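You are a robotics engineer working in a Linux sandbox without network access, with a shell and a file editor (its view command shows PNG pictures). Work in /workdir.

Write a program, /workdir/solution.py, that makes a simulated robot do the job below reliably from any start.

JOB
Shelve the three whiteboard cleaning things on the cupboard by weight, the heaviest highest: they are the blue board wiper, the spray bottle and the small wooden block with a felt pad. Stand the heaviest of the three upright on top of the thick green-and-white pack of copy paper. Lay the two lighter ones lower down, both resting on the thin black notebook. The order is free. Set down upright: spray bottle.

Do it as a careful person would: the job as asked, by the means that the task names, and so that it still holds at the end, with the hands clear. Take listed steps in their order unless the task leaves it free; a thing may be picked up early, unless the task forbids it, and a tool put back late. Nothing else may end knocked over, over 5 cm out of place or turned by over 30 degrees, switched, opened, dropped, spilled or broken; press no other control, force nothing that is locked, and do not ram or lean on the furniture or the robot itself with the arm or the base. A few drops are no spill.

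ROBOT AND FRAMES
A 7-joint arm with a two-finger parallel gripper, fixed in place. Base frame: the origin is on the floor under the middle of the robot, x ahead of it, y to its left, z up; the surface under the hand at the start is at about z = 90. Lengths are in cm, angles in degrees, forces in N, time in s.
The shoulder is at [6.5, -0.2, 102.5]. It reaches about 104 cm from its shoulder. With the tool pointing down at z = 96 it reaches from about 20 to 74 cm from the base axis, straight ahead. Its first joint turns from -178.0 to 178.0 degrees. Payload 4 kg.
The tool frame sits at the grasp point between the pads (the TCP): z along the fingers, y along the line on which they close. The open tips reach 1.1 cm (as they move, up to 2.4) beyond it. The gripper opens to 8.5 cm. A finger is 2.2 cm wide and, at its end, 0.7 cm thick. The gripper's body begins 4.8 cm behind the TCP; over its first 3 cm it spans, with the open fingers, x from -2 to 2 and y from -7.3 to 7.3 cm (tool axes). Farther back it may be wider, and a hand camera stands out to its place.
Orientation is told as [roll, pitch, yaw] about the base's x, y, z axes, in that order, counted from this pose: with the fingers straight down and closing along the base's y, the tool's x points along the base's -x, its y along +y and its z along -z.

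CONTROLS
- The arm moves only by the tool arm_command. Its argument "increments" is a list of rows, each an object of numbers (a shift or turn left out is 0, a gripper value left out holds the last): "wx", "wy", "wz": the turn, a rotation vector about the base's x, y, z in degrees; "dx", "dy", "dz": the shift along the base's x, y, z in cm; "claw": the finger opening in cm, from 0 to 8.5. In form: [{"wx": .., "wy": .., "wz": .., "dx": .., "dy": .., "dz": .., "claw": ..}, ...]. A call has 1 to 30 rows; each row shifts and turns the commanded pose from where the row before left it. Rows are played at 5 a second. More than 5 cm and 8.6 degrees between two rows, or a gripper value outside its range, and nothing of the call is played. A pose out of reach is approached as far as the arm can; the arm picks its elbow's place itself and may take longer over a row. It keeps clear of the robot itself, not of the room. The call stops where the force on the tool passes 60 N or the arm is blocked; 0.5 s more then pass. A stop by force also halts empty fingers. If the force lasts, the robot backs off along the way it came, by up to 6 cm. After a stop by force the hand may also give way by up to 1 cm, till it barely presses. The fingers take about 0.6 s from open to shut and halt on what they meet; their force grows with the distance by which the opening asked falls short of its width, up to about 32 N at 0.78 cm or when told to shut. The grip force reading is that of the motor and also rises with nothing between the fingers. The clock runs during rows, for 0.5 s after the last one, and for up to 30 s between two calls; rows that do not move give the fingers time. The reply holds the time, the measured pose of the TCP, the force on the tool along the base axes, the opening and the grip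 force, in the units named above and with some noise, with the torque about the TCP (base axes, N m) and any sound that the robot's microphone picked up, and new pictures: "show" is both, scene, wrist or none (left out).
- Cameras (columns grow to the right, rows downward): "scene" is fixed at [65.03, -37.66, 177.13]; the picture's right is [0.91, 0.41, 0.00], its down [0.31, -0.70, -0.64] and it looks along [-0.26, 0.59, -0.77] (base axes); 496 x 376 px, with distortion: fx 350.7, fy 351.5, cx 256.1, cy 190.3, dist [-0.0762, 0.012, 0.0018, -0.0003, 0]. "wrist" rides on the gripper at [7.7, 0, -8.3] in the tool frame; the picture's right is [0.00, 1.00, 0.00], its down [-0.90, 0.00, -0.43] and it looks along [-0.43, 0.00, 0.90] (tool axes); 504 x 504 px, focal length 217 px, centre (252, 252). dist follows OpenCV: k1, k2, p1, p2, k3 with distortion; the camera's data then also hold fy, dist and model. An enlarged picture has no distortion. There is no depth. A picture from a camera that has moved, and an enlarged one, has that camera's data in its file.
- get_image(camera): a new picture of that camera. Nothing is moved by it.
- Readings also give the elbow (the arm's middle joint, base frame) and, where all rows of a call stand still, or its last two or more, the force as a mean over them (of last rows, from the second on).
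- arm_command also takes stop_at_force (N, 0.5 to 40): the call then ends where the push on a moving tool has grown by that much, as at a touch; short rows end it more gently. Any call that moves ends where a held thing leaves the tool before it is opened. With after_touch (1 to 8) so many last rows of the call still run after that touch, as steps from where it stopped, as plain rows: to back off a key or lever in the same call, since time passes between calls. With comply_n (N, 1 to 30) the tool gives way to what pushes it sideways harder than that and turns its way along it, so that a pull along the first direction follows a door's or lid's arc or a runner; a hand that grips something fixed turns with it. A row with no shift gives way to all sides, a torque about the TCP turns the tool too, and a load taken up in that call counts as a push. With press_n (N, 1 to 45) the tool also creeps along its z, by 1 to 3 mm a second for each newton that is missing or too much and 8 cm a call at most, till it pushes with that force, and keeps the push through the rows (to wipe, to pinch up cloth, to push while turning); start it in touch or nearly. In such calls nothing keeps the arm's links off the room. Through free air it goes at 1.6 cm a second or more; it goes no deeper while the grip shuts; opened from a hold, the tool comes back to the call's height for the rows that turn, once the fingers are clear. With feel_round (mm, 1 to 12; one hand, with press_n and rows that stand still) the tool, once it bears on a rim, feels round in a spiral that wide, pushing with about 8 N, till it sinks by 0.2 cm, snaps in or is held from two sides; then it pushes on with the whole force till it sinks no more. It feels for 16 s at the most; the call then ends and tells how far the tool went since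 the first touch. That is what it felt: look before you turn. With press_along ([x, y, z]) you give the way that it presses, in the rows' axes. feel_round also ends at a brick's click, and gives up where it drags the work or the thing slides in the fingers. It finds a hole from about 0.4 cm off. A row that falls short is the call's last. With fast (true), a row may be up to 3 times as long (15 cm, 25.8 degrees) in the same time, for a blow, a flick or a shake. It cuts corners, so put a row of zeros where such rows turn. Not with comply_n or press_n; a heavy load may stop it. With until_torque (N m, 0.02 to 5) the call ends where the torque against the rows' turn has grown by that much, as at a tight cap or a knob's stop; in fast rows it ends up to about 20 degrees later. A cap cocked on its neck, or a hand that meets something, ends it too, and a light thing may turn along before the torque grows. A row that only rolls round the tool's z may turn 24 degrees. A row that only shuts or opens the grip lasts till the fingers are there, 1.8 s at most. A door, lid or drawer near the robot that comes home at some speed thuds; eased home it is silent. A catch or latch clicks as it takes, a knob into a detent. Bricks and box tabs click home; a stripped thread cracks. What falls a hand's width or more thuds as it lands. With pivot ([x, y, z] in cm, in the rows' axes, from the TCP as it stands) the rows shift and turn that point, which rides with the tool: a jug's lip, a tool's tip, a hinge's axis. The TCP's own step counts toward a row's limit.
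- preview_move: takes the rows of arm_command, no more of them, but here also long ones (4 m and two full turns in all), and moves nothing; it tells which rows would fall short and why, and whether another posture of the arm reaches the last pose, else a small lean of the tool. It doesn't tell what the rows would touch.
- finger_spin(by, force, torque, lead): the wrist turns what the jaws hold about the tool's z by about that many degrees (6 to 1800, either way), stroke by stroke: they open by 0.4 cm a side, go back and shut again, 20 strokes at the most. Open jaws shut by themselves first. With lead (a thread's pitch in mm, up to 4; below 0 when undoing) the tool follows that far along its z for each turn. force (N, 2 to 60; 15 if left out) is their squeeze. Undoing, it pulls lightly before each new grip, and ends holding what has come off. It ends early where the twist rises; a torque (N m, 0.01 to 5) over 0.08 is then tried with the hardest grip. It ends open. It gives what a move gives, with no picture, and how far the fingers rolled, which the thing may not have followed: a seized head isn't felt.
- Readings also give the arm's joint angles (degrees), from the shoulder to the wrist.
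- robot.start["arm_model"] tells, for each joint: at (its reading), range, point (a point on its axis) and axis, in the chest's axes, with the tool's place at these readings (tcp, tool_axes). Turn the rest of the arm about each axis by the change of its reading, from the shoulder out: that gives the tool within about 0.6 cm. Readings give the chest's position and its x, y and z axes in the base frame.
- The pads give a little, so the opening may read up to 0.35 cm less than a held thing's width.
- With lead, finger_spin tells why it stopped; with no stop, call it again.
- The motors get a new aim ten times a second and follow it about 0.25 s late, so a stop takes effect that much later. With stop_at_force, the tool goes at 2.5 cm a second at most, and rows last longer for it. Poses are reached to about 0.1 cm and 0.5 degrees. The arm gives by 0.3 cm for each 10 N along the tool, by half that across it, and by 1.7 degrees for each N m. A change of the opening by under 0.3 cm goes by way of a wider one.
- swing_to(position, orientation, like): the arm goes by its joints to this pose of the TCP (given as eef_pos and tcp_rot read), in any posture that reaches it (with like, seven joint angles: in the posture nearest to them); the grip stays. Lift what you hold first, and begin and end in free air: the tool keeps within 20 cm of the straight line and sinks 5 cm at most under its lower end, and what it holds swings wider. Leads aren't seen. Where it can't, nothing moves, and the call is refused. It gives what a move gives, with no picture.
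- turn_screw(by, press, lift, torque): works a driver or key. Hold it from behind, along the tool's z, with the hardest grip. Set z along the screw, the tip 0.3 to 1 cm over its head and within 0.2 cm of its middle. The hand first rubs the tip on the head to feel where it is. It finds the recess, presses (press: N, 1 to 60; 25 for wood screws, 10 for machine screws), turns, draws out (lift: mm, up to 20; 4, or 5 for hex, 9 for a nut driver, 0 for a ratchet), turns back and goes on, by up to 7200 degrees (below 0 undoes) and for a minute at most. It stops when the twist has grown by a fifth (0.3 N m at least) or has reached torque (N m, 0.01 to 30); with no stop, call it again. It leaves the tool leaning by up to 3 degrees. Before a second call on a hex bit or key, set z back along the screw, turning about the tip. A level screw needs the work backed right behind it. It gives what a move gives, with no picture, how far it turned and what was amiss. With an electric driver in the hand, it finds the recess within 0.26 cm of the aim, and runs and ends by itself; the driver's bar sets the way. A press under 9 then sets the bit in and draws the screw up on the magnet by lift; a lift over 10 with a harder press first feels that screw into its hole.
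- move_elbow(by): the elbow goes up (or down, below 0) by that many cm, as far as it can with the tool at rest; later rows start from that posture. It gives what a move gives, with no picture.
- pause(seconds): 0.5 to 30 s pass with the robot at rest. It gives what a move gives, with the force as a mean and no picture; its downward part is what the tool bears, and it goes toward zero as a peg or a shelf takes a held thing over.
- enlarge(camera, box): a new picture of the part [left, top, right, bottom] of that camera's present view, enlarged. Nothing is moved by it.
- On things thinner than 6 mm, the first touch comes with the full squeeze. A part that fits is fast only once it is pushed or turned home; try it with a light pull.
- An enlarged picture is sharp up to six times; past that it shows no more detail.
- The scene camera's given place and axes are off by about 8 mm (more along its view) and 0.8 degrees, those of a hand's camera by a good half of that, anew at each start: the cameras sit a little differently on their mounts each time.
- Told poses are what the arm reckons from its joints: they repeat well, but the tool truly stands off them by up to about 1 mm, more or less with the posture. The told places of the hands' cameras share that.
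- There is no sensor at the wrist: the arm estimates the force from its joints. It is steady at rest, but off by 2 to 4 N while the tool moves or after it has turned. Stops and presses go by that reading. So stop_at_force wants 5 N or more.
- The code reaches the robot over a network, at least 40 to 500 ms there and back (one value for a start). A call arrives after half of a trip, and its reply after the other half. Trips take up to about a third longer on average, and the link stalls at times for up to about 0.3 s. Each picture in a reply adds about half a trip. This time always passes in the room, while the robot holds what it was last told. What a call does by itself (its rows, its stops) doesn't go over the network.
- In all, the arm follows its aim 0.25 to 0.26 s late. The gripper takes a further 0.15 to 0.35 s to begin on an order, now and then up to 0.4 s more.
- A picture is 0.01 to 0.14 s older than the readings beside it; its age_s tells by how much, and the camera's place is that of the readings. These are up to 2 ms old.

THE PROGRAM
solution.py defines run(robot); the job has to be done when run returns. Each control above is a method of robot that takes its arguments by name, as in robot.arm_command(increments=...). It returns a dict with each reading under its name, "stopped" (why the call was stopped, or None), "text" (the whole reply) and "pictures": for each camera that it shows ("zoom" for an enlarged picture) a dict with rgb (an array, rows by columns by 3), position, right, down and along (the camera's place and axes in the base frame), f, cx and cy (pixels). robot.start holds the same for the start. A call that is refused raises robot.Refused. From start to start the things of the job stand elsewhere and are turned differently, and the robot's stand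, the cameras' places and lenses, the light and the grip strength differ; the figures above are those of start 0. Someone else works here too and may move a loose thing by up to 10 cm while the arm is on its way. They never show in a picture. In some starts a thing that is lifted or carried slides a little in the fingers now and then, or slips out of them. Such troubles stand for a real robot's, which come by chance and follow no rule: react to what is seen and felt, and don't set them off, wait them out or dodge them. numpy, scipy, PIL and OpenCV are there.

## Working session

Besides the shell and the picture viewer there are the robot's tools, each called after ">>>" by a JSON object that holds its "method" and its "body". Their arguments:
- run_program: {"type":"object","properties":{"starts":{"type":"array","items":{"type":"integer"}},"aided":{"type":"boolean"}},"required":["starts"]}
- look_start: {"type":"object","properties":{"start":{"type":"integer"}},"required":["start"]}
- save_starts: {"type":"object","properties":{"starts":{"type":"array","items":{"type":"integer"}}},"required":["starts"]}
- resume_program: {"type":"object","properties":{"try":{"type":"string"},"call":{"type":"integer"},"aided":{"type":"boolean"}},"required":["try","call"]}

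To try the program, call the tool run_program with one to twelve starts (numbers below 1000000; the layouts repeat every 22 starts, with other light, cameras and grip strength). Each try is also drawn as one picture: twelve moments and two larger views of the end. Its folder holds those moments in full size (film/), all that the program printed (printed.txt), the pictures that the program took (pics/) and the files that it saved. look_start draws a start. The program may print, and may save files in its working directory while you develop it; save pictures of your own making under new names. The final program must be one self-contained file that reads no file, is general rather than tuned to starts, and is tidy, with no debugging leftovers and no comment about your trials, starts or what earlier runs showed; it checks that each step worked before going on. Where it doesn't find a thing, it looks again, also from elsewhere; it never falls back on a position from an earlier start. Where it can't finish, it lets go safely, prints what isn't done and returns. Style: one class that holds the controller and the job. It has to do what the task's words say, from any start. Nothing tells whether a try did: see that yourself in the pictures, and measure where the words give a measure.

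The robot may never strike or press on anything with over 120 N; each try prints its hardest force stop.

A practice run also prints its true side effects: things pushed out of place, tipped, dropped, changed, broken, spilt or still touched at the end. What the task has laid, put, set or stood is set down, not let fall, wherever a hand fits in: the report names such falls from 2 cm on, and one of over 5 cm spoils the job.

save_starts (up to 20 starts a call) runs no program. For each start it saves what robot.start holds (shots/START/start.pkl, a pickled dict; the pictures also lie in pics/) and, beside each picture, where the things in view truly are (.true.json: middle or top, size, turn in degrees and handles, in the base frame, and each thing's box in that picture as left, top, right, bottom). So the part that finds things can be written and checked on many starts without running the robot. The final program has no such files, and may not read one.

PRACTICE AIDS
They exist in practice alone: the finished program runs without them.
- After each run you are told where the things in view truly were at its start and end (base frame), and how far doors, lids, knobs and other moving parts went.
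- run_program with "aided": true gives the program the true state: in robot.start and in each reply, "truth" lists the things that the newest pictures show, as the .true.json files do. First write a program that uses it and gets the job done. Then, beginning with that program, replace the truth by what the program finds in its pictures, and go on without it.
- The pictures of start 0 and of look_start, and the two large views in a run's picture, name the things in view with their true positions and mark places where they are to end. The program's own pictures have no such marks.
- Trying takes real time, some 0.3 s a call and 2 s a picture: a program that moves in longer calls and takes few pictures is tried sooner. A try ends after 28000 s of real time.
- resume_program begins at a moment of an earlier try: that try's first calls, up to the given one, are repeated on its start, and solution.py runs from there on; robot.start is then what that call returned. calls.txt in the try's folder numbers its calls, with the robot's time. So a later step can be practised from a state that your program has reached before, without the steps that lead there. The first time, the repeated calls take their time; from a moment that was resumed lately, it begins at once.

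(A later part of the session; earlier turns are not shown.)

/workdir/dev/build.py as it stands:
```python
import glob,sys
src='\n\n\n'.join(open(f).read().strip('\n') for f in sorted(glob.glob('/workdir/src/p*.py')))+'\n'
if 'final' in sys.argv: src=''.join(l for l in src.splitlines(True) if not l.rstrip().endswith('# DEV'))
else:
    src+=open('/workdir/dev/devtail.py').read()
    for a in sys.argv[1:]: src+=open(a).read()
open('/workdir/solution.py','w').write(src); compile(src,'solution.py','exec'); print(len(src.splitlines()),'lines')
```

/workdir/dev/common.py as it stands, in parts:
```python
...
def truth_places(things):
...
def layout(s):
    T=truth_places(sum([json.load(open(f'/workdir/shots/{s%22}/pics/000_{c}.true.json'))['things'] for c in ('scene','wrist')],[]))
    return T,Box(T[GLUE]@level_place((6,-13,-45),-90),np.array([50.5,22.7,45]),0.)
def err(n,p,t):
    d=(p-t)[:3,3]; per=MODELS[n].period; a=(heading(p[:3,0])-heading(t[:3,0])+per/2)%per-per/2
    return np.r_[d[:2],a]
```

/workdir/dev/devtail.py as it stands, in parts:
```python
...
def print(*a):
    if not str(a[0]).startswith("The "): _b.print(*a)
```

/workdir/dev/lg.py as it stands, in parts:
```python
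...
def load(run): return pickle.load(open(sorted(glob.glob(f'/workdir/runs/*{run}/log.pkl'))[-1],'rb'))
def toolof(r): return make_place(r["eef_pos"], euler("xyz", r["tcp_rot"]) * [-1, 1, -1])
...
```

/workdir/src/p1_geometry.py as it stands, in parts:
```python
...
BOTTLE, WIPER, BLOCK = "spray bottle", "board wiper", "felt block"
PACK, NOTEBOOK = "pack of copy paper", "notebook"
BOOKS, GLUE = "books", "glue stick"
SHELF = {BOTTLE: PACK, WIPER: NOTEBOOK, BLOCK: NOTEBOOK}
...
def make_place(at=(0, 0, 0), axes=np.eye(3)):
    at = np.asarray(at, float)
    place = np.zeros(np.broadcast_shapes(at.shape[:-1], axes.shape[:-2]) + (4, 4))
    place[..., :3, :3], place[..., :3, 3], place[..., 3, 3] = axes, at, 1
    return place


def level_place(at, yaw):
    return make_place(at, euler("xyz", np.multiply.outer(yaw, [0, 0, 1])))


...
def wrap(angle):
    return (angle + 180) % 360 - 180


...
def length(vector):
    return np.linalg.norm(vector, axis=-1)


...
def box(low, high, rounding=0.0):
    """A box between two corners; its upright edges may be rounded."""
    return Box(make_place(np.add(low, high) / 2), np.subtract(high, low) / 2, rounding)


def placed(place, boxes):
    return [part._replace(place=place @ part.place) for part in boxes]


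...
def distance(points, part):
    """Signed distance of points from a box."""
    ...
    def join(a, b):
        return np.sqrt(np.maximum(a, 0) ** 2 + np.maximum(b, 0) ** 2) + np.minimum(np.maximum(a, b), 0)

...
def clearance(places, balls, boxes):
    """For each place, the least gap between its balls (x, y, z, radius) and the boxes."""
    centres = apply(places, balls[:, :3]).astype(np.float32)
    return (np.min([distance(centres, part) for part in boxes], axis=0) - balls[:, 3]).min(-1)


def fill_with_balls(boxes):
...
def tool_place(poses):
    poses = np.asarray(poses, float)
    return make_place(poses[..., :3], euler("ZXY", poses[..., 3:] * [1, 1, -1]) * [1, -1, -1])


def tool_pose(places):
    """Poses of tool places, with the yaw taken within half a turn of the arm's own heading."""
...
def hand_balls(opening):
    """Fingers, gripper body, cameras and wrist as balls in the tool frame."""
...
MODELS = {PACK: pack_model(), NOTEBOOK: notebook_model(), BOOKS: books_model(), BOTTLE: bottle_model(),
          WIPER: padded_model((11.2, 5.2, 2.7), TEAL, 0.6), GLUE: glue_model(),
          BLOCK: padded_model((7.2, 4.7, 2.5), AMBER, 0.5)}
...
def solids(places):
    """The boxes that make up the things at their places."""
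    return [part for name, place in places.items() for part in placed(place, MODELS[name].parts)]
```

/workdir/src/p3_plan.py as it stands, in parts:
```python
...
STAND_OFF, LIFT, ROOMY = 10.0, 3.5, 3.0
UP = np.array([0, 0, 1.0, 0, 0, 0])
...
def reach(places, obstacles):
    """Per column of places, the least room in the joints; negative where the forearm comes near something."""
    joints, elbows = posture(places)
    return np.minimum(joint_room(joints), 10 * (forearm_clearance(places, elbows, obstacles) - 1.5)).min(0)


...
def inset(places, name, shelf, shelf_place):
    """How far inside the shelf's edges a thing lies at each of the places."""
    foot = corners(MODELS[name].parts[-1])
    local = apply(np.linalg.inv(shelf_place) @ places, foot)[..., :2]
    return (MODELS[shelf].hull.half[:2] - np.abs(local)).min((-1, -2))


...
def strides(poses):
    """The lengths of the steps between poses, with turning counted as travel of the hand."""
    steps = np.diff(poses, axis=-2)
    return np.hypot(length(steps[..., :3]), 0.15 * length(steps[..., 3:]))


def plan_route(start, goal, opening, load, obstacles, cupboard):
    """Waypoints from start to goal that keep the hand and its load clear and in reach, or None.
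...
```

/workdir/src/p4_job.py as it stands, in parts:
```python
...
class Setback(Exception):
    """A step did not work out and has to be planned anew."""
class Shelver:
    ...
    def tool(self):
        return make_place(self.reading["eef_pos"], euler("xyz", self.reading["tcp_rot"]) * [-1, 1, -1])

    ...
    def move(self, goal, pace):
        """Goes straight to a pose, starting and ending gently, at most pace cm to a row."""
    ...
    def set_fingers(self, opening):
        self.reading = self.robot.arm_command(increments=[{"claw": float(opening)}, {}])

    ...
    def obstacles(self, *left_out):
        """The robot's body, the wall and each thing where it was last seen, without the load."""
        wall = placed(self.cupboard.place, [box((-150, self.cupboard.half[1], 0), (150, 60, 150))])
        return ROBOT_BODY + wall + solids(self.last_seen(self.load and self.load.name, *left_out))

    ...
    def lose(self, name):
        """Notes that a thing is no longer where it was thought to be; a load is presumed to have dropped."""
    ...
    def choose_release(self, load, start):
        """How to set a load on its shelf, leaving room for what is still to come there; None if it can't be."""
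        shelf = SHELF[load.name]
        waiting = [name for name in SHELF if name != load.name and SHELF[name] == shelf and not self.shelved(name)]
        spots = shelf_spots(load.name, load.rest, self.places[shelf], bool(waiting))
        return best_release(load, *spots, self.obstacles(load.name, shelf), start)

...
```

>>> {"method": "run_program", "body": {"starts": [1,5,7,8,11,15,19,62], "aided": true}}

```text
start 1: the program ran to its end; ended at 204 s after 109 calls; force stops 0; side effects: none; picture: runs/011_start1/film.png
truly, at the start (base frame, cm): alcohol spray bottle middle [39.5, 54.9, 101.2], turned -107.0 degrees; ream of paper middle [67.5, 22.7, 92.6], turned -32.0 degrees; felt cleaning block middle [20.1, 56.7, 91.2], turned -158.0 degrees; notebook middle [32.9, 34.3, 90.6], turned -27.0 degrees; board wiper middle [3.6, 51.4, 91.3], turned 161.0 degrees; glue stick middle [22.9, 48.3, 94.8], turned 45.0 degrees; book middle [18.9, 65.0, 101.7], turned -45.0 degrees; book middle [16.3, 67.6, 101.7], turned -45.0 degrees; book middle [13.7, 70.2, 101.7], turned -45.0 degrees; alcohol spray bottle trigger middle [40.4, 57.8, 108.0], turned to -0.0 degrees (shut 0.0, open 20.0)
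truly, at the end (base frame, cm): alcohol spray bottle middle [68.3, 23.1, 106.4], turned -152.0 degrees; ream of paper middle [67.5, 22.7, 92.6], turned -32.0 degrees; felt cleaning block middle [31.2, 30.3, 92.5], turned 168.0 degrees; notebook middle [32.9, 34.3, 90.6], turned -27.0 degrees; board wiper middle [35.6, 38.8, 92.6], turned 153.0 degrees; alcohol spray bottle trigger middle [71.0, 24.5, 113.2], turned to -0.0 degrees (shut 0.0, open 20.0)
truly, parts that move: alcohol spray bottle trigger turns from 0 (shut) to 20 (open) degrees: -0 at the start, -0 to -0 on the way, -0 at the end
Setback: the felt block is no longer where it was

start 5: the program ran to its end; ended at 247 s after 142 calls; force stops 0; side effects: none; picture: runs/011_start5/film.png
truly, at the start (base frame, cm): alcohol spray bottle middle [22.7, 51.3, 101.2], turned -142.0 degrees; ream of paper middle [66.1, 7.6, 92.6], turned -145.0 degrees; felt cleaning block middle [15.8, 30.5, 91.2], turned -69.0 degrees; notebook middle [44.8, 32.2, 90.6], turned 55.0 degrees; board wiper middle [7.0, 47.3, 91.3], turned 98.0 degrees; glue stick middle [22.8, 41.2, 94.8], turned 45.0 degrees
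truly, at the end (base frame, cm): alcohol spray bottle middle [67.2, 7.1, 106.4], turned 154.0 degrees; ream of paper middle [66.1, 7.6, 92.6], turned -145.0 degrees; felt cleaning block middle [49.5, 28.0, 92.5], turned -125.0 degrees; notebook middle [44.8, 32.2, 90.6], turned 55.0 degrees; board wiper middle [40.9, 35.3, 92.6], turned 55.0 degrees; book middle [18.9, 57.9, 101.7], turned -45.0 degrees; glue stick middle [22.8, 41.2, 94.8], turned 45.0 degrees; book middle [16.3, 60.5, 101.7], turned -45.0 degrees; book middle [13.7, 63.1, 101.7], turned -45.0 degrees
truly, parts that move: alcohol spray bottle trigger turns from 0 (shut) to 20 (open) degrees: -0 at the start, -0 to -0 on the way, -0 at the end
Setback: the board wiper is no longer where it was
Setback: the board wiper slipped out of the fingers

start 7: the program ran to its end; ended at 211 s after 99 calls; force stops 0; side effects: none; picture: runs/011_start7/film.png
truly, at the start (base frame, cm): alcohol spray bottle middle [30.9, 59.4, 101.2], turned -13.0 degrees; ream of paper middle [64.9, 14.7, 92.6], turned 36.0 degrees; felt cleaning block middle [15.8, 39.7, 91.2], turned -157.0 degrees; notebook middle [46.3, 37.5, 90.6], turned -63.0 degrees; board wiper middle [11.9, 49.4, 91.3], turned -159.0 degrees; glue stick middle [22.9, 48.3, 94.8], turned 45.0 degrees; alcohol spray bottle trigger middle [27.9, 60.0, 108.0], turned to -0.0 degrees (shut 0.0, open 20.0); book middle [18.9, 65.0, 101.7], turned -45.0 degrees; book middle [16.3, 67.6, 101.7], turned -45.0 degrees; book middle [13.7, 70.2, 101.7], turned -45.0 degrees
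truly, at the end (base frame, cm): alcohol spray bottle middle [64.1, 14.5, 106.4], turned -67.0 degrees; ream of paper middle [64.9, 14.7, 92.6], turned 36.0 degrees; felt cleaning block middle [41.8, 37.0, 92.5], turned -153.0 degrees; notebook middle [46.3, 37.5, 90.6], turned -63.0 degrees; board wiper middle [50.8, 39.5, 92.6], turned 117.0 degrees; alcohol spray bottle trigger middle [62.9, 17.4, 113.2], turned to -0.0 degrees (shut 0.0, open 20.0)
truly, parts that move: alcohol spray bottle trigger turns from 0 (shut) to 20 (open) degrees: -0 at the start, -0 to -0 on the way, -0 at the end; left cupboard door slides from 0 (shut) to 335 (open) mm: 0 at the start, 0 to 0 on the way, 0 at the end

start 8: the program ran to its end; ended at 206 s after 112 calls; force stops 0; side effects: none; picture: runs/011_start8/film.png
truly, at the start (base frame, cm): alcohol spray bottle middle [36.0, 50.8, 101.2], turned -158.0 degrees; ream of paper middle [63.9, 9.4, 92.6], turned 126.0 degrees; felt cleaning block middle [27.5, 33.3, 91.2], turned -139.0 degrees; notebook middle [47.7, 40.5, 90.6], turned -34.0 degrees; board wiper middle [14.6, 50.4, 91.3], turned 149.0 degrees; glue stick middle [29.9, 41.2, 94.8], turned 45.0 degrees; book middle [26.0, 57.9, 101.7], turned -45.0 degrees; alcohol spray bottle trigger middle [38.8, 52.0, 108.0], turned to -0.0 degrees (shut 0.0, open 20.0); book middle [23.3, 60.5, 101.7], turned -45.0 degrees; book middle [20.7, 63.1, 101.7], turned -45.0 degrees
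truly, at the end (base frame, cm): alcohol spray bottle middle [65.0, 9.1, 106.4], turned -174.0 degrees; ream of paper middle [63.9, 9.4, 92.6], turned 126.0 degrees; felt cleaning block middle [42.4, 38.2, 92.5], turned -125.0 degrees; notebook middle [47.7, 40.5, 90.6], turned -34.0 degrees; board wiper middle [50.7, 43.9, 92.6], turned 145.0 degrees; alcohol spray bottle trigger middle [68.0, 9.4, 113.2], turned to -0.0 degrees (shut 0.0, open 20.0)
truly, parts that move: alcohol spray bottle trigger turns from 0 (shut) to 20 (open) degrees: -0 at the start, -0 to -0 on the way, -0 at the end
Setback: the felt block is no longer where it was

start 11: the program ran to its end; ended at 275 s after 131 calls; force stops 0; side effects: none; picture: runs/011_start11/film.png
truly, at the start (base frame, cm): alcohol spray bottle middle [24.0, 53.6, 101.2], turned -135.0 degrees; ream of paper middle [62.1, 20.9, 92.6], turned 109.0 degrees; felt cleaning block middle [22.2, 35.9, 91.2], turned 73.0 degrees; notebook middle [42.4, 44.4, 90.6], turned 140.0 degrees; board wiper middle [5.9, 45.4, 91.3], turned 86.0 degrees; glue stick middle [19.3, 44.8, 94.8], turned 45.0 degrees; book middle [15.3, 61.4, 101.7], turned -45.0 degrees; alcohol spray bottle trigger middle [26.2, 55.7, 108.0], turned to -0.0 degrees (shut 0.0, open 20.0); book middle [12.7, 64.1, 101.7], turned -45.0 degrees; book middle [10.1, 66.7, 101.7], turned -45.0 degrees
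truly, at the end (base frame, cm): alcohol spray bottle middle [65.0, 20.0, 106.4], turned 169.0 degrees; ream of paper middle [62.1, 20.9, 92.6], turned 109.0 degrees; felt cleaning block middle [44.2, 48.2, 92.5], turned 94.0 degrees; notebook middle [42.4, 44.4, 90.6], turned 140.0 degrees; board wiper middle [39.0, 40.7, 92.6], turned -41.0 degrees; glue stick middle [19.3, 44.8, 94.8], turned 45.0 degrees; book middle [15.3, 61.4, 101.7], turned -45.0 degrees; book middle [12.7, 64.1, 101.7], turned -45.0 degrees; book middle [10.1, 66.7, 101.7], turned -45.0 degrees
truly, parts that move: alcohol spray bottle trigger turns from 0 (shut) to 20 (open) degrees: -0 at the start, -0 to -0 on the way, -0 at the end
Setback: the felt block slipped out of the fingers

start 15: the program ran to its end; ended at 199 s after 99 calls; force stops 0; side effects: none; picture: runs/011_start15/film.png
truly, at the start (base frame, cm): alcohol spray bottle middle [45.3, 60.5, 101.2], turned -39.0 degrees; ream of paper middle [62.4, 18.1, 92.6], turned -129.0 degrees; felt cleaning block middle [34.5, 52.6, 91.2], turned -87.0 degrees; notebook middle [40.2, 32.1, 90.6], turned 149.0 degrees; board wiper middle [9.5, 53.2, 91.3], turned 134.0 degrees; glue stick middle [26.4, 44.8, 94.8], turned 45.0 degrees; book middle [22.4, 61.4, 101.7], turned -45.0 degrees; book middle [19.8, 64.1, 101.7], turned -45.0 degrees; alcohol spray bottle trigger middle [42.9, 62.4, 108.0], turned to -0.0 degrees (shut 0.0, open 20.0); book middle [17.2, 66.7, 101.7], turned -45.0 degrees
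truly, at the end (base frame, cm): alcohol spray bottle middle [62.0, 18.3, 106.4], turned -67.0 degrees; ream of paper middle [62.4, 18.1, 92.6], turned -129.0 degrees; felt cleaning block middle [39.8, 28.1, 92.5], turned -120.0 degrees; notebook middle [40.2, 32.1, 90.6], turned 149.0 degrees; board wiper middle [42.5, 36.6, 92.6], turned 150.0 degrees; alcohol spray bottle trigger middle [60.8, 21.1, 113.2], turned to -0.0 degrees (shut 0.0, open 20.0)
truly, parts that move: alcohol spray bottle trigger turns from 0 (shut) to 20 (open) degrees: -0 at the start, -0 to -0 on the way, -0 at the end

start 19: the program ran to its end; ended at 218 s after 103 calls; force stops 0; side effects: none; picture: runs/011_start19/film.png
truly, at the start (base frame, cm): alcohol spray bottle middle [42.8, 61.6, 101.2], turned 90.0 degrees; ream of paper middle [60.8, 19.8, 92.6], turned 45.0 degrees; felt cleaning block middle [29.2, 52.1, 91.2], turned 111.0 degrees; notebook middle [36.6, 29.1, 90.6], turned 46.0 degrees; board wiper middle [6.2, 49.4, 91.3], turned 99.0 degrees; glue stick middle [22.9, 48.3, 94.8], turned 45.0 degrees; book middle [18.9, 65.0, 101.7], turned -45.0 degrees; book middle [16.3, 67.6, 101.7], turned -45.0 degrees; book middle [13.7, 70.2, 101.7], turned -45.0 degrees
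truly, at the end (base frame, cm): alcohol spray bottle middle [59.7, 18.6, 106.4], turned 45.0 degrees; ream of paper middle [60.8, 19.8, 92.6], turned 45.0 degrees; felt cleaning block middle [39.7, 26.3, 92.5], turned 45.0 degrees; notebook middle [36.6, 29.1, 90.6], turned 46.0 degrees; board wiper middle [33.4, 33.1, 92.6], turned 46.0 degrees; book middle [18.9, 65.0, 101.7], turned -45.0 degrees; glue stick middle [22.9, 48.3, 94.8], turned 45.0 degrees; book middle [16.3, 67.6, 101.7], turned -45.0 degrees; book middle [13.7, 70.2, 101.7], turned -45.0 degrees
truly, parts that move: alcohol spray bottle trigger turns from 0 (shut) to 20 (open) degrees: -0 at the start, -0 to -0 on the way, -0 at the end
Setback: the board wiper is no longer where it was

start 62: the program ran to its end; ended at 266 s after 124 calls; force stops 0; side effects: none; picture: runs/011_start62/film.png
truly, at the start (base frame, cm): alcohol spray bottle middle [53.4, 41.9, 101.2], turned -168.0 degrees; ream of paper middle [62.2, 6.7, 92.6], turned -39.0 degrees; felt cleaning block middle [31.2, 43.2, 91.2], turned -161.0 degrees; notebook middle [41.2, 25.7, 90.6], turned -35.0 degrees; board wiper middle [16.9, 41.1, 91.3], turned 150.0 degrees; glue stick middle [26.4, 37.7, 94.8], turned 45.0 degrees; alcohol spray bottle trigger middle [56.4, 42.6, 108.0], turned to -0.0 degrees (shut 0.0, open 20.0)
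truly, at the end (base frame, cm): alcohol spray bottle middle [63.1, 5.9, 106.4], turned 156.0 degrees; ream of paper middle [62.2, 6.7, 92.6], turned -39.0 degrees; felt cleaning block middle [39.4, 22.3, 92.5], turned 145.0 degrees; notebook middle [41.2, 25.7, 90.6], turned -35.0 degrees; board wiper middle [44.3, 29.9, 92.6], turned 146.0 degrees; book middle [22.4, 54.4, 101.7], turned -45.0 degrees; book middle [19.8, 57.0, 101.7], turned -45.0 degrees; book middle [17.2, 59.6, 101.7], turned -45.0 degrees; glue stick middle [26.4, 37.7, 94.8], turned 45.0 degrees
truly, parts that move: alcohol spray bottle trigger turns from 0 (shut) to 20 (open) degrees: -0 at the start, -0 to -0 on the way, -0 at the end
Setback: the felt block is no longer where it was
Setback: the felt block slipped out of the fingers
```

```bash
cd /workdir/dev && cat > audit.py <<'EOF'
from lg import *
NM={BOTTLE:'alcohol spray bottle',WIPER:'board wiper',BLOCK:'felt cleaning block'}
for f in sorted(sum([glob.glob(f'/workdir/runs/{a}*/log.pkl') for a in sys.argv[1:]],[])):
    L=pickle.load(open(f,'rb')); s=int(f.split('start')[1].split('/')[0]); T,cup=layout(s); n=-1; cur=None; near={}; R=L[0][2]; errs=[]; finds=[]; S=None; tilts={}; grips=[]
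    wall=placed(cup.place,[box((-150,23.7,0),(150,60,150))])
    for name,k,r,t in L:
        if name=='trace':
            S=r
            if k[0]=='grip':
                cur=k[1]
                if cur==BOTTLE: grips.append('%s%.0f'%('h' if k[2][2]==2.4 else 'n',k[2][0][5]))
            if k[0]=='find' and (n>10 or k[2] is None): finds.append('%d%s%s'%(n,k[1][:4],'?' if k[2] is None else ''))
            continue
        n+=1
        if name=='arm_command' and 'eef_pos' in r:
            a,b=tool_pose(toolof(R)),tool_pose(toolof(r)); b[3]=a[3]+wrap(b[3]-a[3]); P=tool_place(np.linspace(a,b,12)); balls=hand_balls(round(min(r['grip_width'],8.5),1))
            held=r['grip_force']>8 and r['grip_width']>1 and cur
            if held and tilts.get(cur,0)<15: balls=np.vstack([balls,fill_with_balls(placed(np.linalg.inv(P[0])@T[cur],MODELS[cur].parts))])
            for o,bx in [(o,placed(T[o],MODELS[o].parts)) for o in T if o!=cur and tilts.get(o,0)<15]+[('wall',wall)]:
                c=clearance(P,balls if not('stop_at_force' in k or 'claw' in k['increments'][0]) else hand_balls(round(min(r['grip_width'],8.5),1)),bx).min()
                if o in(NOTEBOOK,) and c>0.15 and b[2]<104 and not held or o==NOTEBOOK and held and c>0.15 and min(a[2],b[2])<95: continue
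                if c<near.get(o,(1.2,))[0]: near[o]=(c,n)
            if k['increments'][0].get('claw')==0 and tilts.get(cur,0)<15: errs.append('%.1f/%.0f'%(length(err(cur,S['places'][cur],T[cur])[:2]),err(cur,S['places'][cur],T[cur])[2]))
        if 'eef_pos' in r: R=r
        if 'truth' in r:
            T.update({a:b for a,b in truth_places(r['truth']).items() if a!=BOOKS})
            for th in r['truth']:
                for a,b in NM.items():
                    if th['name']==b: tilts[a]=th['tilt']
    print(f.split('/')[3],'inset',[round(float(inset(T[a],a,SHELF[a],T[SHELF[a]])),1) for a in SHELF],'tilt',list(tilts.values()),grips,'err',' '.join(errs),'| near',' '.join('%s %.1f@%d'%(o[:4],*v) for o,v in near.items()),'| finds',' '.join(finds),'cpu %.0f'%L[-1][3])
EOF
python3 audit.py 011
cat > x_tip.py <<'EOF'
def _hook(s):
    orig=s.put_away; done=[]
    def put_away(aside=False):
        if done or s.load.name!=BOTTLE: return orig(aside)
        done.append(1); rng=np.random.default_rng(int(s.robot.start['pictures']['wrist']['rgb'].sum()))
        rel=s.choose_release(s.load,s.pose); route=plan_route(s.pose,rel.pose+LIFT*UP,s.opening,s.load,s.obstacles(),s.cupboard)
        cum=np.r_[0,np.cumsum(strides(route))]; d=cum[-1]*rng.uniform(0.15,0.75)
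        for p in route[1:][cum[1:]<d]: s.move(p,2)
        s.move(np.array([np.interp(d,cum,c) for c in route.T]),2)
        place=s.tool@s.load.seat; body=fill_with_balls(MODELS[BOTTLE].parts); opts=[]
        for a in rng.permutation(np.arange(0,360,15)):
            u=level_place((0,0,0),a)[:3,0]; R=Rotation.from_rotvec(np.radians(36)*np.cross([0,0,1],u)).as_matrix(); piv=place[:3,3]+[0,0,8]
            new=make_place(piv,R)@make_place(-piv)@place; t=(new@np.linalg.inv(s.load.seat))[None]; end=new[:3,3]+np.outer(np.linspace(0,23,9),u); end[:,2]=95
            if reach(t[None],s.obstacles())[0]>3 and clearance(t,hand_balls(5.),s.obstacles()+[s.cupboard])[0]>1 and clearance(new[None],body,s.obstacles())[0]>0.3 and distance(end[5]-[0,0,20],s.cupboard)<0 and distance(end,solids({GLUE:s.places[GLUE]})[0]).min()>7: opts.append((a,t[0]))
        s.move(tool_pose(opts[0][1]),1.5); s.lose(BOTTLE); s.set_fingers(8.5); raise Setback("TIPPED toward %d"%opts[0][0])
    s.put_away=put_away
    del SHELF[WIPER],SHELF[BLOCK]
EOF
python3 build.py x_tip.py
```

```text
011_start1 inset [5.7, 1.6, 3.0] tilt [0, 0, 0] ['h35'] err 0.2/-0 0.2/1 0.3/-1 | near book 0.4@74 | finds 75felt cpu 44
011_start11 inset [4.0, 1.7, 2.2] tilt [0, 0, 0] ['h-25'] err 2.0/2 0.1/0 0.2/0 0.2/-1 | near note 0.8@61 | finds 96felt cpu 59
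011_start15 inset [5.4, 1.6, 3.2] tilt [0, 0, 0] ['n70'] err 0.4/-1 0.1/-0 0.0/-1 | near book 0.6@52 | finds  cpu 41
011_start19 inset [7.9, 1.3, 3.8] tilt [0, 0, 0] ['h35'] err 0.2/0 0.1/-0 0.2/2 | near  | finds 47boar cpu 44
011_start5 inset [5.5, 1.7, 1.9] tilt [0, 0, 0] ['n80'] err 0.5/4 0.2/0 0.4/1 0.3/1 | near note -0.0@100 | finds 10book? 16book 47boar 85boar cpu 57
011_start62 inset [6.8, 1.8, 3.5] tilt [0, 0, 0] ['h25'] err 0.2/1 0.2/-1 0.3/2 0.1/1 | near note 0.0@111 | finds 51felt 63felt 96felt cpu 63
011_start7 inset [5.5, 1.7, 2.7] tilt [0, 0, 0] ['n90'] err 0.5/-2 0.2/0 0.1/0 | near  | finds 29book 94book cpu 44
011_start8 inset [5.7, 1.4, 2.0] tilt [0, 0, 0] ['h20'] err 0.1/-0 0.1/-0 0.0/-1 | near book 0.6@50 | finds 77felt 79felt cpu 50
1341 lines
```

>>> {"method": "run_program", "body": {"starts": [3,5,8,12,13,14], "aided": true}}

```text
start 3: the program ran to its end; ended at 234 s after 103 calls; force stops 0; side effects: spray tipped; spray was dropped, not set down; picture: runs/012_start3/film.png
truly, at the start (base frame, cm): alcohol spray bottle middle [38.0, 61.1, 101.2], turned 154.0 degrees; ream of paper middle [68.5, 15.4, 92.6], turned 42.0 degrees; felt cleaning block middle [30.6, 32.7, 91.2], turned -175.0 degrees; notebook middle [54.5, 41.4, 90.6], turned -117.0 degrees; board wiper middle [27.6, 54.3, 91.3], turned -132.0 degrees; glue stick middle [26.4, 44.8, 94.8], turned 45.0 degrees; alcohol spray bottle trigger middle [40.8, 59.7, 108.0], turned to -0.0 degrees (shut 0.0, open 20.0); book middle [22.4, 61.4, 101.7], turned -45.0 degrees; book middle [19.8, 64.1, 101.7], turned -45.0 degrees
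truly, at the end (base frame, cm): alcohol spray bottle middle [21.8, 54.9, 94.5], turned -51.0 degrees; ream of paper middle [68.5, 15.4, 92.6], turned 42.0 degrees; felt cleaning block middle [30.6, 32.7, 91.2], turned -175.0 degrees; notebook middle [54.5, 41.4, 90.6], turned -117.0 degrees; board wiper middle [31.6, 54.1, 91.3], turned -139.0 degrees; book middle [22.2, 61.6, 101.7], turned -47.0 degrees; book middle [19.8, 64.1, 101.7], turned -45.0 degrees; glue stick middle [26.4, 44.8, 94.8], turned 45.0 degrees; book middle [17.2, 66.7, 101.7], turned -45.0 degrees; alcohol spray bottle trigger middle [25.9, 60.6, 96.9], turned to -0.0 degrees (shut 0.0, open 20.0)
truly, parts that move: alcohol spray bottle trigger turns from 0 (shut) to 20 (open) degrees: -0 at the start, -0 to -0 on the way, -0 at the end
Setback: TIPPED toward 0
Setback: the spray bottle is no longer where it was
Setback: not seen: spray bottle
Setback: not seen: spray bottle
Setback: the way to the spray bottle is not clear
Setback: the way to the spray bottle is not clear
Setback: no grip on the spray bottle was found
Setback: no grip on the spray bottle was found
Not done: the spray bottle is not known to be on the pack of copy paper.

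start 5: the program ran to its end; ended at 151 s after 80 calls; force stops 0; side effects: none; picture: runs/012_start5/film.png
truly, at the start (base frame, cm): alcohol spray bottle middle [22.7, 51.3, 101.2], turned -142.0 degrees; ream of paper middle [66.1, 7.6, 92.6], turned -145.0 degrees; felt cleaning block middle [15.8, 30.5, 91.2], turned -69.0 degrees; notebook middle [44.8, 32.2, 90.6], turned 55.0 degrees; board wiper middle [7.0, 47.3, 91.3], turned 98.0 degrees; glue stick middle [22.8, 41.2, 94.8], turned 45.0 degrees
truly, at the end (base frame, cm): alcohol spray bottle middle [65.3, 6.2, 106.4], turned 170.0 degrees; ream of paper middle [66.1, 7.6, 92.6], turned -145.0 degrees; felt cleaning block middle [15.8, 30.5, 91.2], turned -69.0 degrees; notebook middle [44.8, 32.2, 90.6], turned 55.0 degrees; board wiper middle [7.0, 47.3, 91.3], turned 98.0 degrees; book middle [18.9, 57.9, 101.7], turned -45.0 degrees; glue stick middle [22.8, 41.2, 94.8], turned 45.0 degrees; book middle [16.3, 60.5, 101.7], turned -45.0 degrees; book middle [13.7, 63.1, 101.7], turned -45.0 degrees
truly, parts that move: alcohol spray bottle trigger turns from 0 (shut) to 20 (open) degrees: -0 at the start, -0 to -0 on the way, -0 at the end
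Setback: TIPPED toward 90

start 8: the program ran to its end; ended at 171 s after 89 calls; force stops 0; side effects: none; picture: runs/012_start8/film.png
truly, at the start (base frame, cm): alcohol spray bottle middle [36.0, 50.8, 101.2], turned -158.0 degrees; ream of paper middle [63.9, 9.4, 92.6], turned 126.0 degrees; felt cleaning block middle [27.5, 33.3, 91.2], turned -139.0 degrees; notebook middle [47.7, 40.5, 90.6], turned -34.0 degrees; board wiper middle [14.6, 50.4, 91.3], turned 149.0 degrees; glue stick middle [29.9, 41.2, 94.8], turned 45.0 degrees; book middle [26.0, 57.9, 101.7], turned -45.0 degrees; alcohol spray bottle trigger middle [38.8, 52.0, 108.0], turned to -0.0 degrees (shut 0.0, open 20.0); book middle [23.3, 60.5, 101.7], turned -45.0 degrees; book middle [20.7, 63.1, 101.7], turned -45.0 degrees
truly, at the end (base frame, cm): alcohol spray bottle middle [66.9, 10.9, 106.4], turned 139.0 degrees; ream of paper middle [63.9, 9.4, 92.6], turned 126.0 degrees; felt cleaning block middle [27.5, 33.3, 91.2], turned -139.0 degrees; notebook middle [47.7, 40.5, 90.6], turned -34.0 degrees; board wiper middle [14.6, 50.4, 91.3], turned 149.0 degrees; book middle [26.0, 57.9, 101.7], turned -45.0 degrees; book middle [23.3, 60.5, 101.7], turned -45.0 degrees; glue stick middle [29.9, 41.2, 94.8], turned 45.0 degrees; book middle [20.7, 63.1, 101.7], turned -45.0 degrees
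truly, parts that move: alcohol spray bottle trigger turns from 0 (shut) to 20 (open) degrees: -0 at the start, -0 to -0 on the way, -0 at the end
Setback: TIPPED toward 120

start 12: the program ran to its end; ended at 326 s after 135 calls; force stops 0; side effects: spray tipped; spray on the floor; spray was dropped, not set down; picture: runs/012_start12/film.png
truly, at the start (base frame, cm): alcohol spray bottle middle [54.7, 37.2, 101.2], turned -112.0 degrees; ream of paper middle [66.3, 5.3, 92.6], turned 62.0 degrees; felt cleaning block middle [20.9, 38.5, 91.2], turned 72.0 degrees; notebook middle [42.9, 19.6, 90.6], turned -35.0 degrees; board wiper middle [32.4, 52.9, 91.3], turned -123.0 degrees; alcohol spray bottle trigger middle [55.9, 40.0, 108.0], turned to -0.0 degrees (shut 0.0, open 20.0); glue stick middle [29.9, 41.2, 94.8], turned 45.0 degrees; book middle [26.0, 57.9, 101.7], turned -45.0 degrees; book middle [23.3, 60.5, 101.7], turned -45.0 degrees; book middle [20.7, 63.1, 101.7], turned -45.0 degrees
truly, at the end (base frame, cm): alcohol spray bottle middle [38.7, -8.9, 2.2], turned 51.0 degrees; ream of paper middle [66.3, 5.3, 92.6], turned 62.0 degrees; felt cleaning block middle [20.9, 38.5, 91.2], turned 72.0 degrees; notebook middle [42.5, 19.9, 90.6], turned -35.0 degrees; board wiper middle [32.4, 52.9, 91.3], turned -123.0 degrees
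truly, parts that move: alcohol spray bottle trigger turns from 0 (shut) to 20 (open) degrees: -0 at the start, -0 to -0 on the way, -0 at the end
Setback: TIPPED toward 240
Setback: the way to the spray bottle is not clear
Setback: the spray bottle is no longer where it was
Setback: the spray bottle is no longer where it was
Setback: not seen: spray bottle
Setback: not seen: spray bottle
Setback: not seen: spray bottle
Not done: the spray bottle is not known to be on the pack of copy paper.

start 13: the program ran to its end; ended at 174 s after 89 calls; force stops 0; side effects: none; picture: runs/012_start13/film.png
truly, at the start (base frame, cm): alcohol spray bottle middle [67.3, 14.5, 101.2], turned -5.0 degrees; ream of paper middle [41.6, -36.5, 92.6], turned 159.0 degrees; felt cleaning block middle [35.3, 20.9, 91.2], turned -15.0 degrees; notebook middle [60.8, -7.4, 90.6], turned 97.0 degrees; board wiper middle [33.2, 35.3, 91.3], turned 45.0 degrees; book middle [54.3, 27.6, 101.7], turned -90.0 degrees; book middle [54.3, 31.3, 101.7], turned -90.0 degrees; book middle [54.3, 35.0, 101.7], turned -90.0 degrees; glue stick middle [45.3, 13.0, 94.8], turned 0.0 degrees; alcohol spray bottle trigger middle [64.2, 14.7, 108.0], turned to -0.0 degrees (shut 0.0, open 20.0)
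truly, at the end (base frame, cm): alcohol spray bottle middle [44.4, -41.5, 106.4], turned 14.0 degrees; ream of paper middle [41.6, -36.5, 92.6], turned 159.0 degrees; felt cleaning block middle [35.3, 20.9, 91.2], turned -15.0 degrees; notebook middle [60.8, -7.5, 90.6], turned 97.0 degrees; board wiper middle [33.2, 35.3, 91.3], turned 45.0 degrees; book middle [54.3, 27.6, 101.7], turned -90.0 degrees; book middle [54.3, 31.3, 101.7], turned -90.0 degrees; book middle [54.3, 35.0, 101.7], turned -90.0 degrees; glue stick middle [45.3, 13.0, 94.8], turned 0.0 degrees
truly, parts that move: alcohol spray bottle trigger turns from 0 (shut) to 20 (open) degrees: -0 at the start, -0 to -0 on the way, -0 at the end
Setback: TIPPED toward 300

start 14: the program ran to its end; ended at 3 s after 6 calls; force stops 0; side effects: none; picture: runs/012_start14/film.png
truly, at the start (base frame, cm): alcohol spray bottle middle [33.1, 48.7, 101.2], turned -132.0 degrees; ream of paper middle [68.7, 16.0, 92.6], turned 146.0 degrees; felt cleaning block middle [18.4, 33.9, 91.2], turned 45.0 degrees; notebook middle [43.4, 32.4, 90.6], turned -34.0 degrees; board wiper middle [7.5, 39.2, 91.3], turned 110.0 degrees; book middle [18.9, 57.9, 101.7], turned -45.0 degrees; glue stick middle [22.8, 41.2, 94.8], turned 45.0 degrees; book middle [16.3, 60.5, 101.7], turned -45.0 degrees; book middle [13.7, 63.1, 101.7], turned -45.0 degrees; alcohol spray bottle trigger middle [35.1, 51.0, 108.0], turned to -0.0 degrees (shut 0.0, open 20.0)
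truly, at the end (base frame, cm): alcohol spray bottle middle [33.1, 48.7, 101.2], turned -132.0 degrees; ream of paper middle [68.7, 16.0, 92.6], turned 146.0 degrees; felt cleaning block middle [18.4, 33.9, 91.2], turned 45.0 degrees; notebook middle [43.4, 32.4, 90.6], turned -34.0 degrees; board wiper middle [7.5, 39.2, 91.3], turned 110.0 degrees; book middle [18.9, 57.9, 101.7], turned -45.0 degrees; glue stick middle [22.8, 41.2, 94.8], turned 45.0 degrees; book middle [16.3, 60.5, 101.7], turned -45.0 degrees; book middle [13.7, 63.1, 101.7], turned -45.0 degrees; alcohol spray bottle trigger middle [35.1, 51.0, 108.0], turned to -0.0 degrees (shut 0.0, open 20.0)
truly, parts that move: alcohol spray bottle trigger turns from 0 (shut) to 20 (open) degrees: -0 at the start, -0 to -0 on the way, -0 at the end
Setback: stopped in row 2: the arm was blocked (arm near the robot's body); the commanded pose is now the measured one
Setback: stopped in row 2: the arm was blocked (arm near the robot's body); the commanded pose is now the measured one
Setback: stopped in row 2: the arm was blocked (arm near the robot's body); the commanded pose is now the measured one
Not done: the spray bottle is not known to be on the pack of copy paper.
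```

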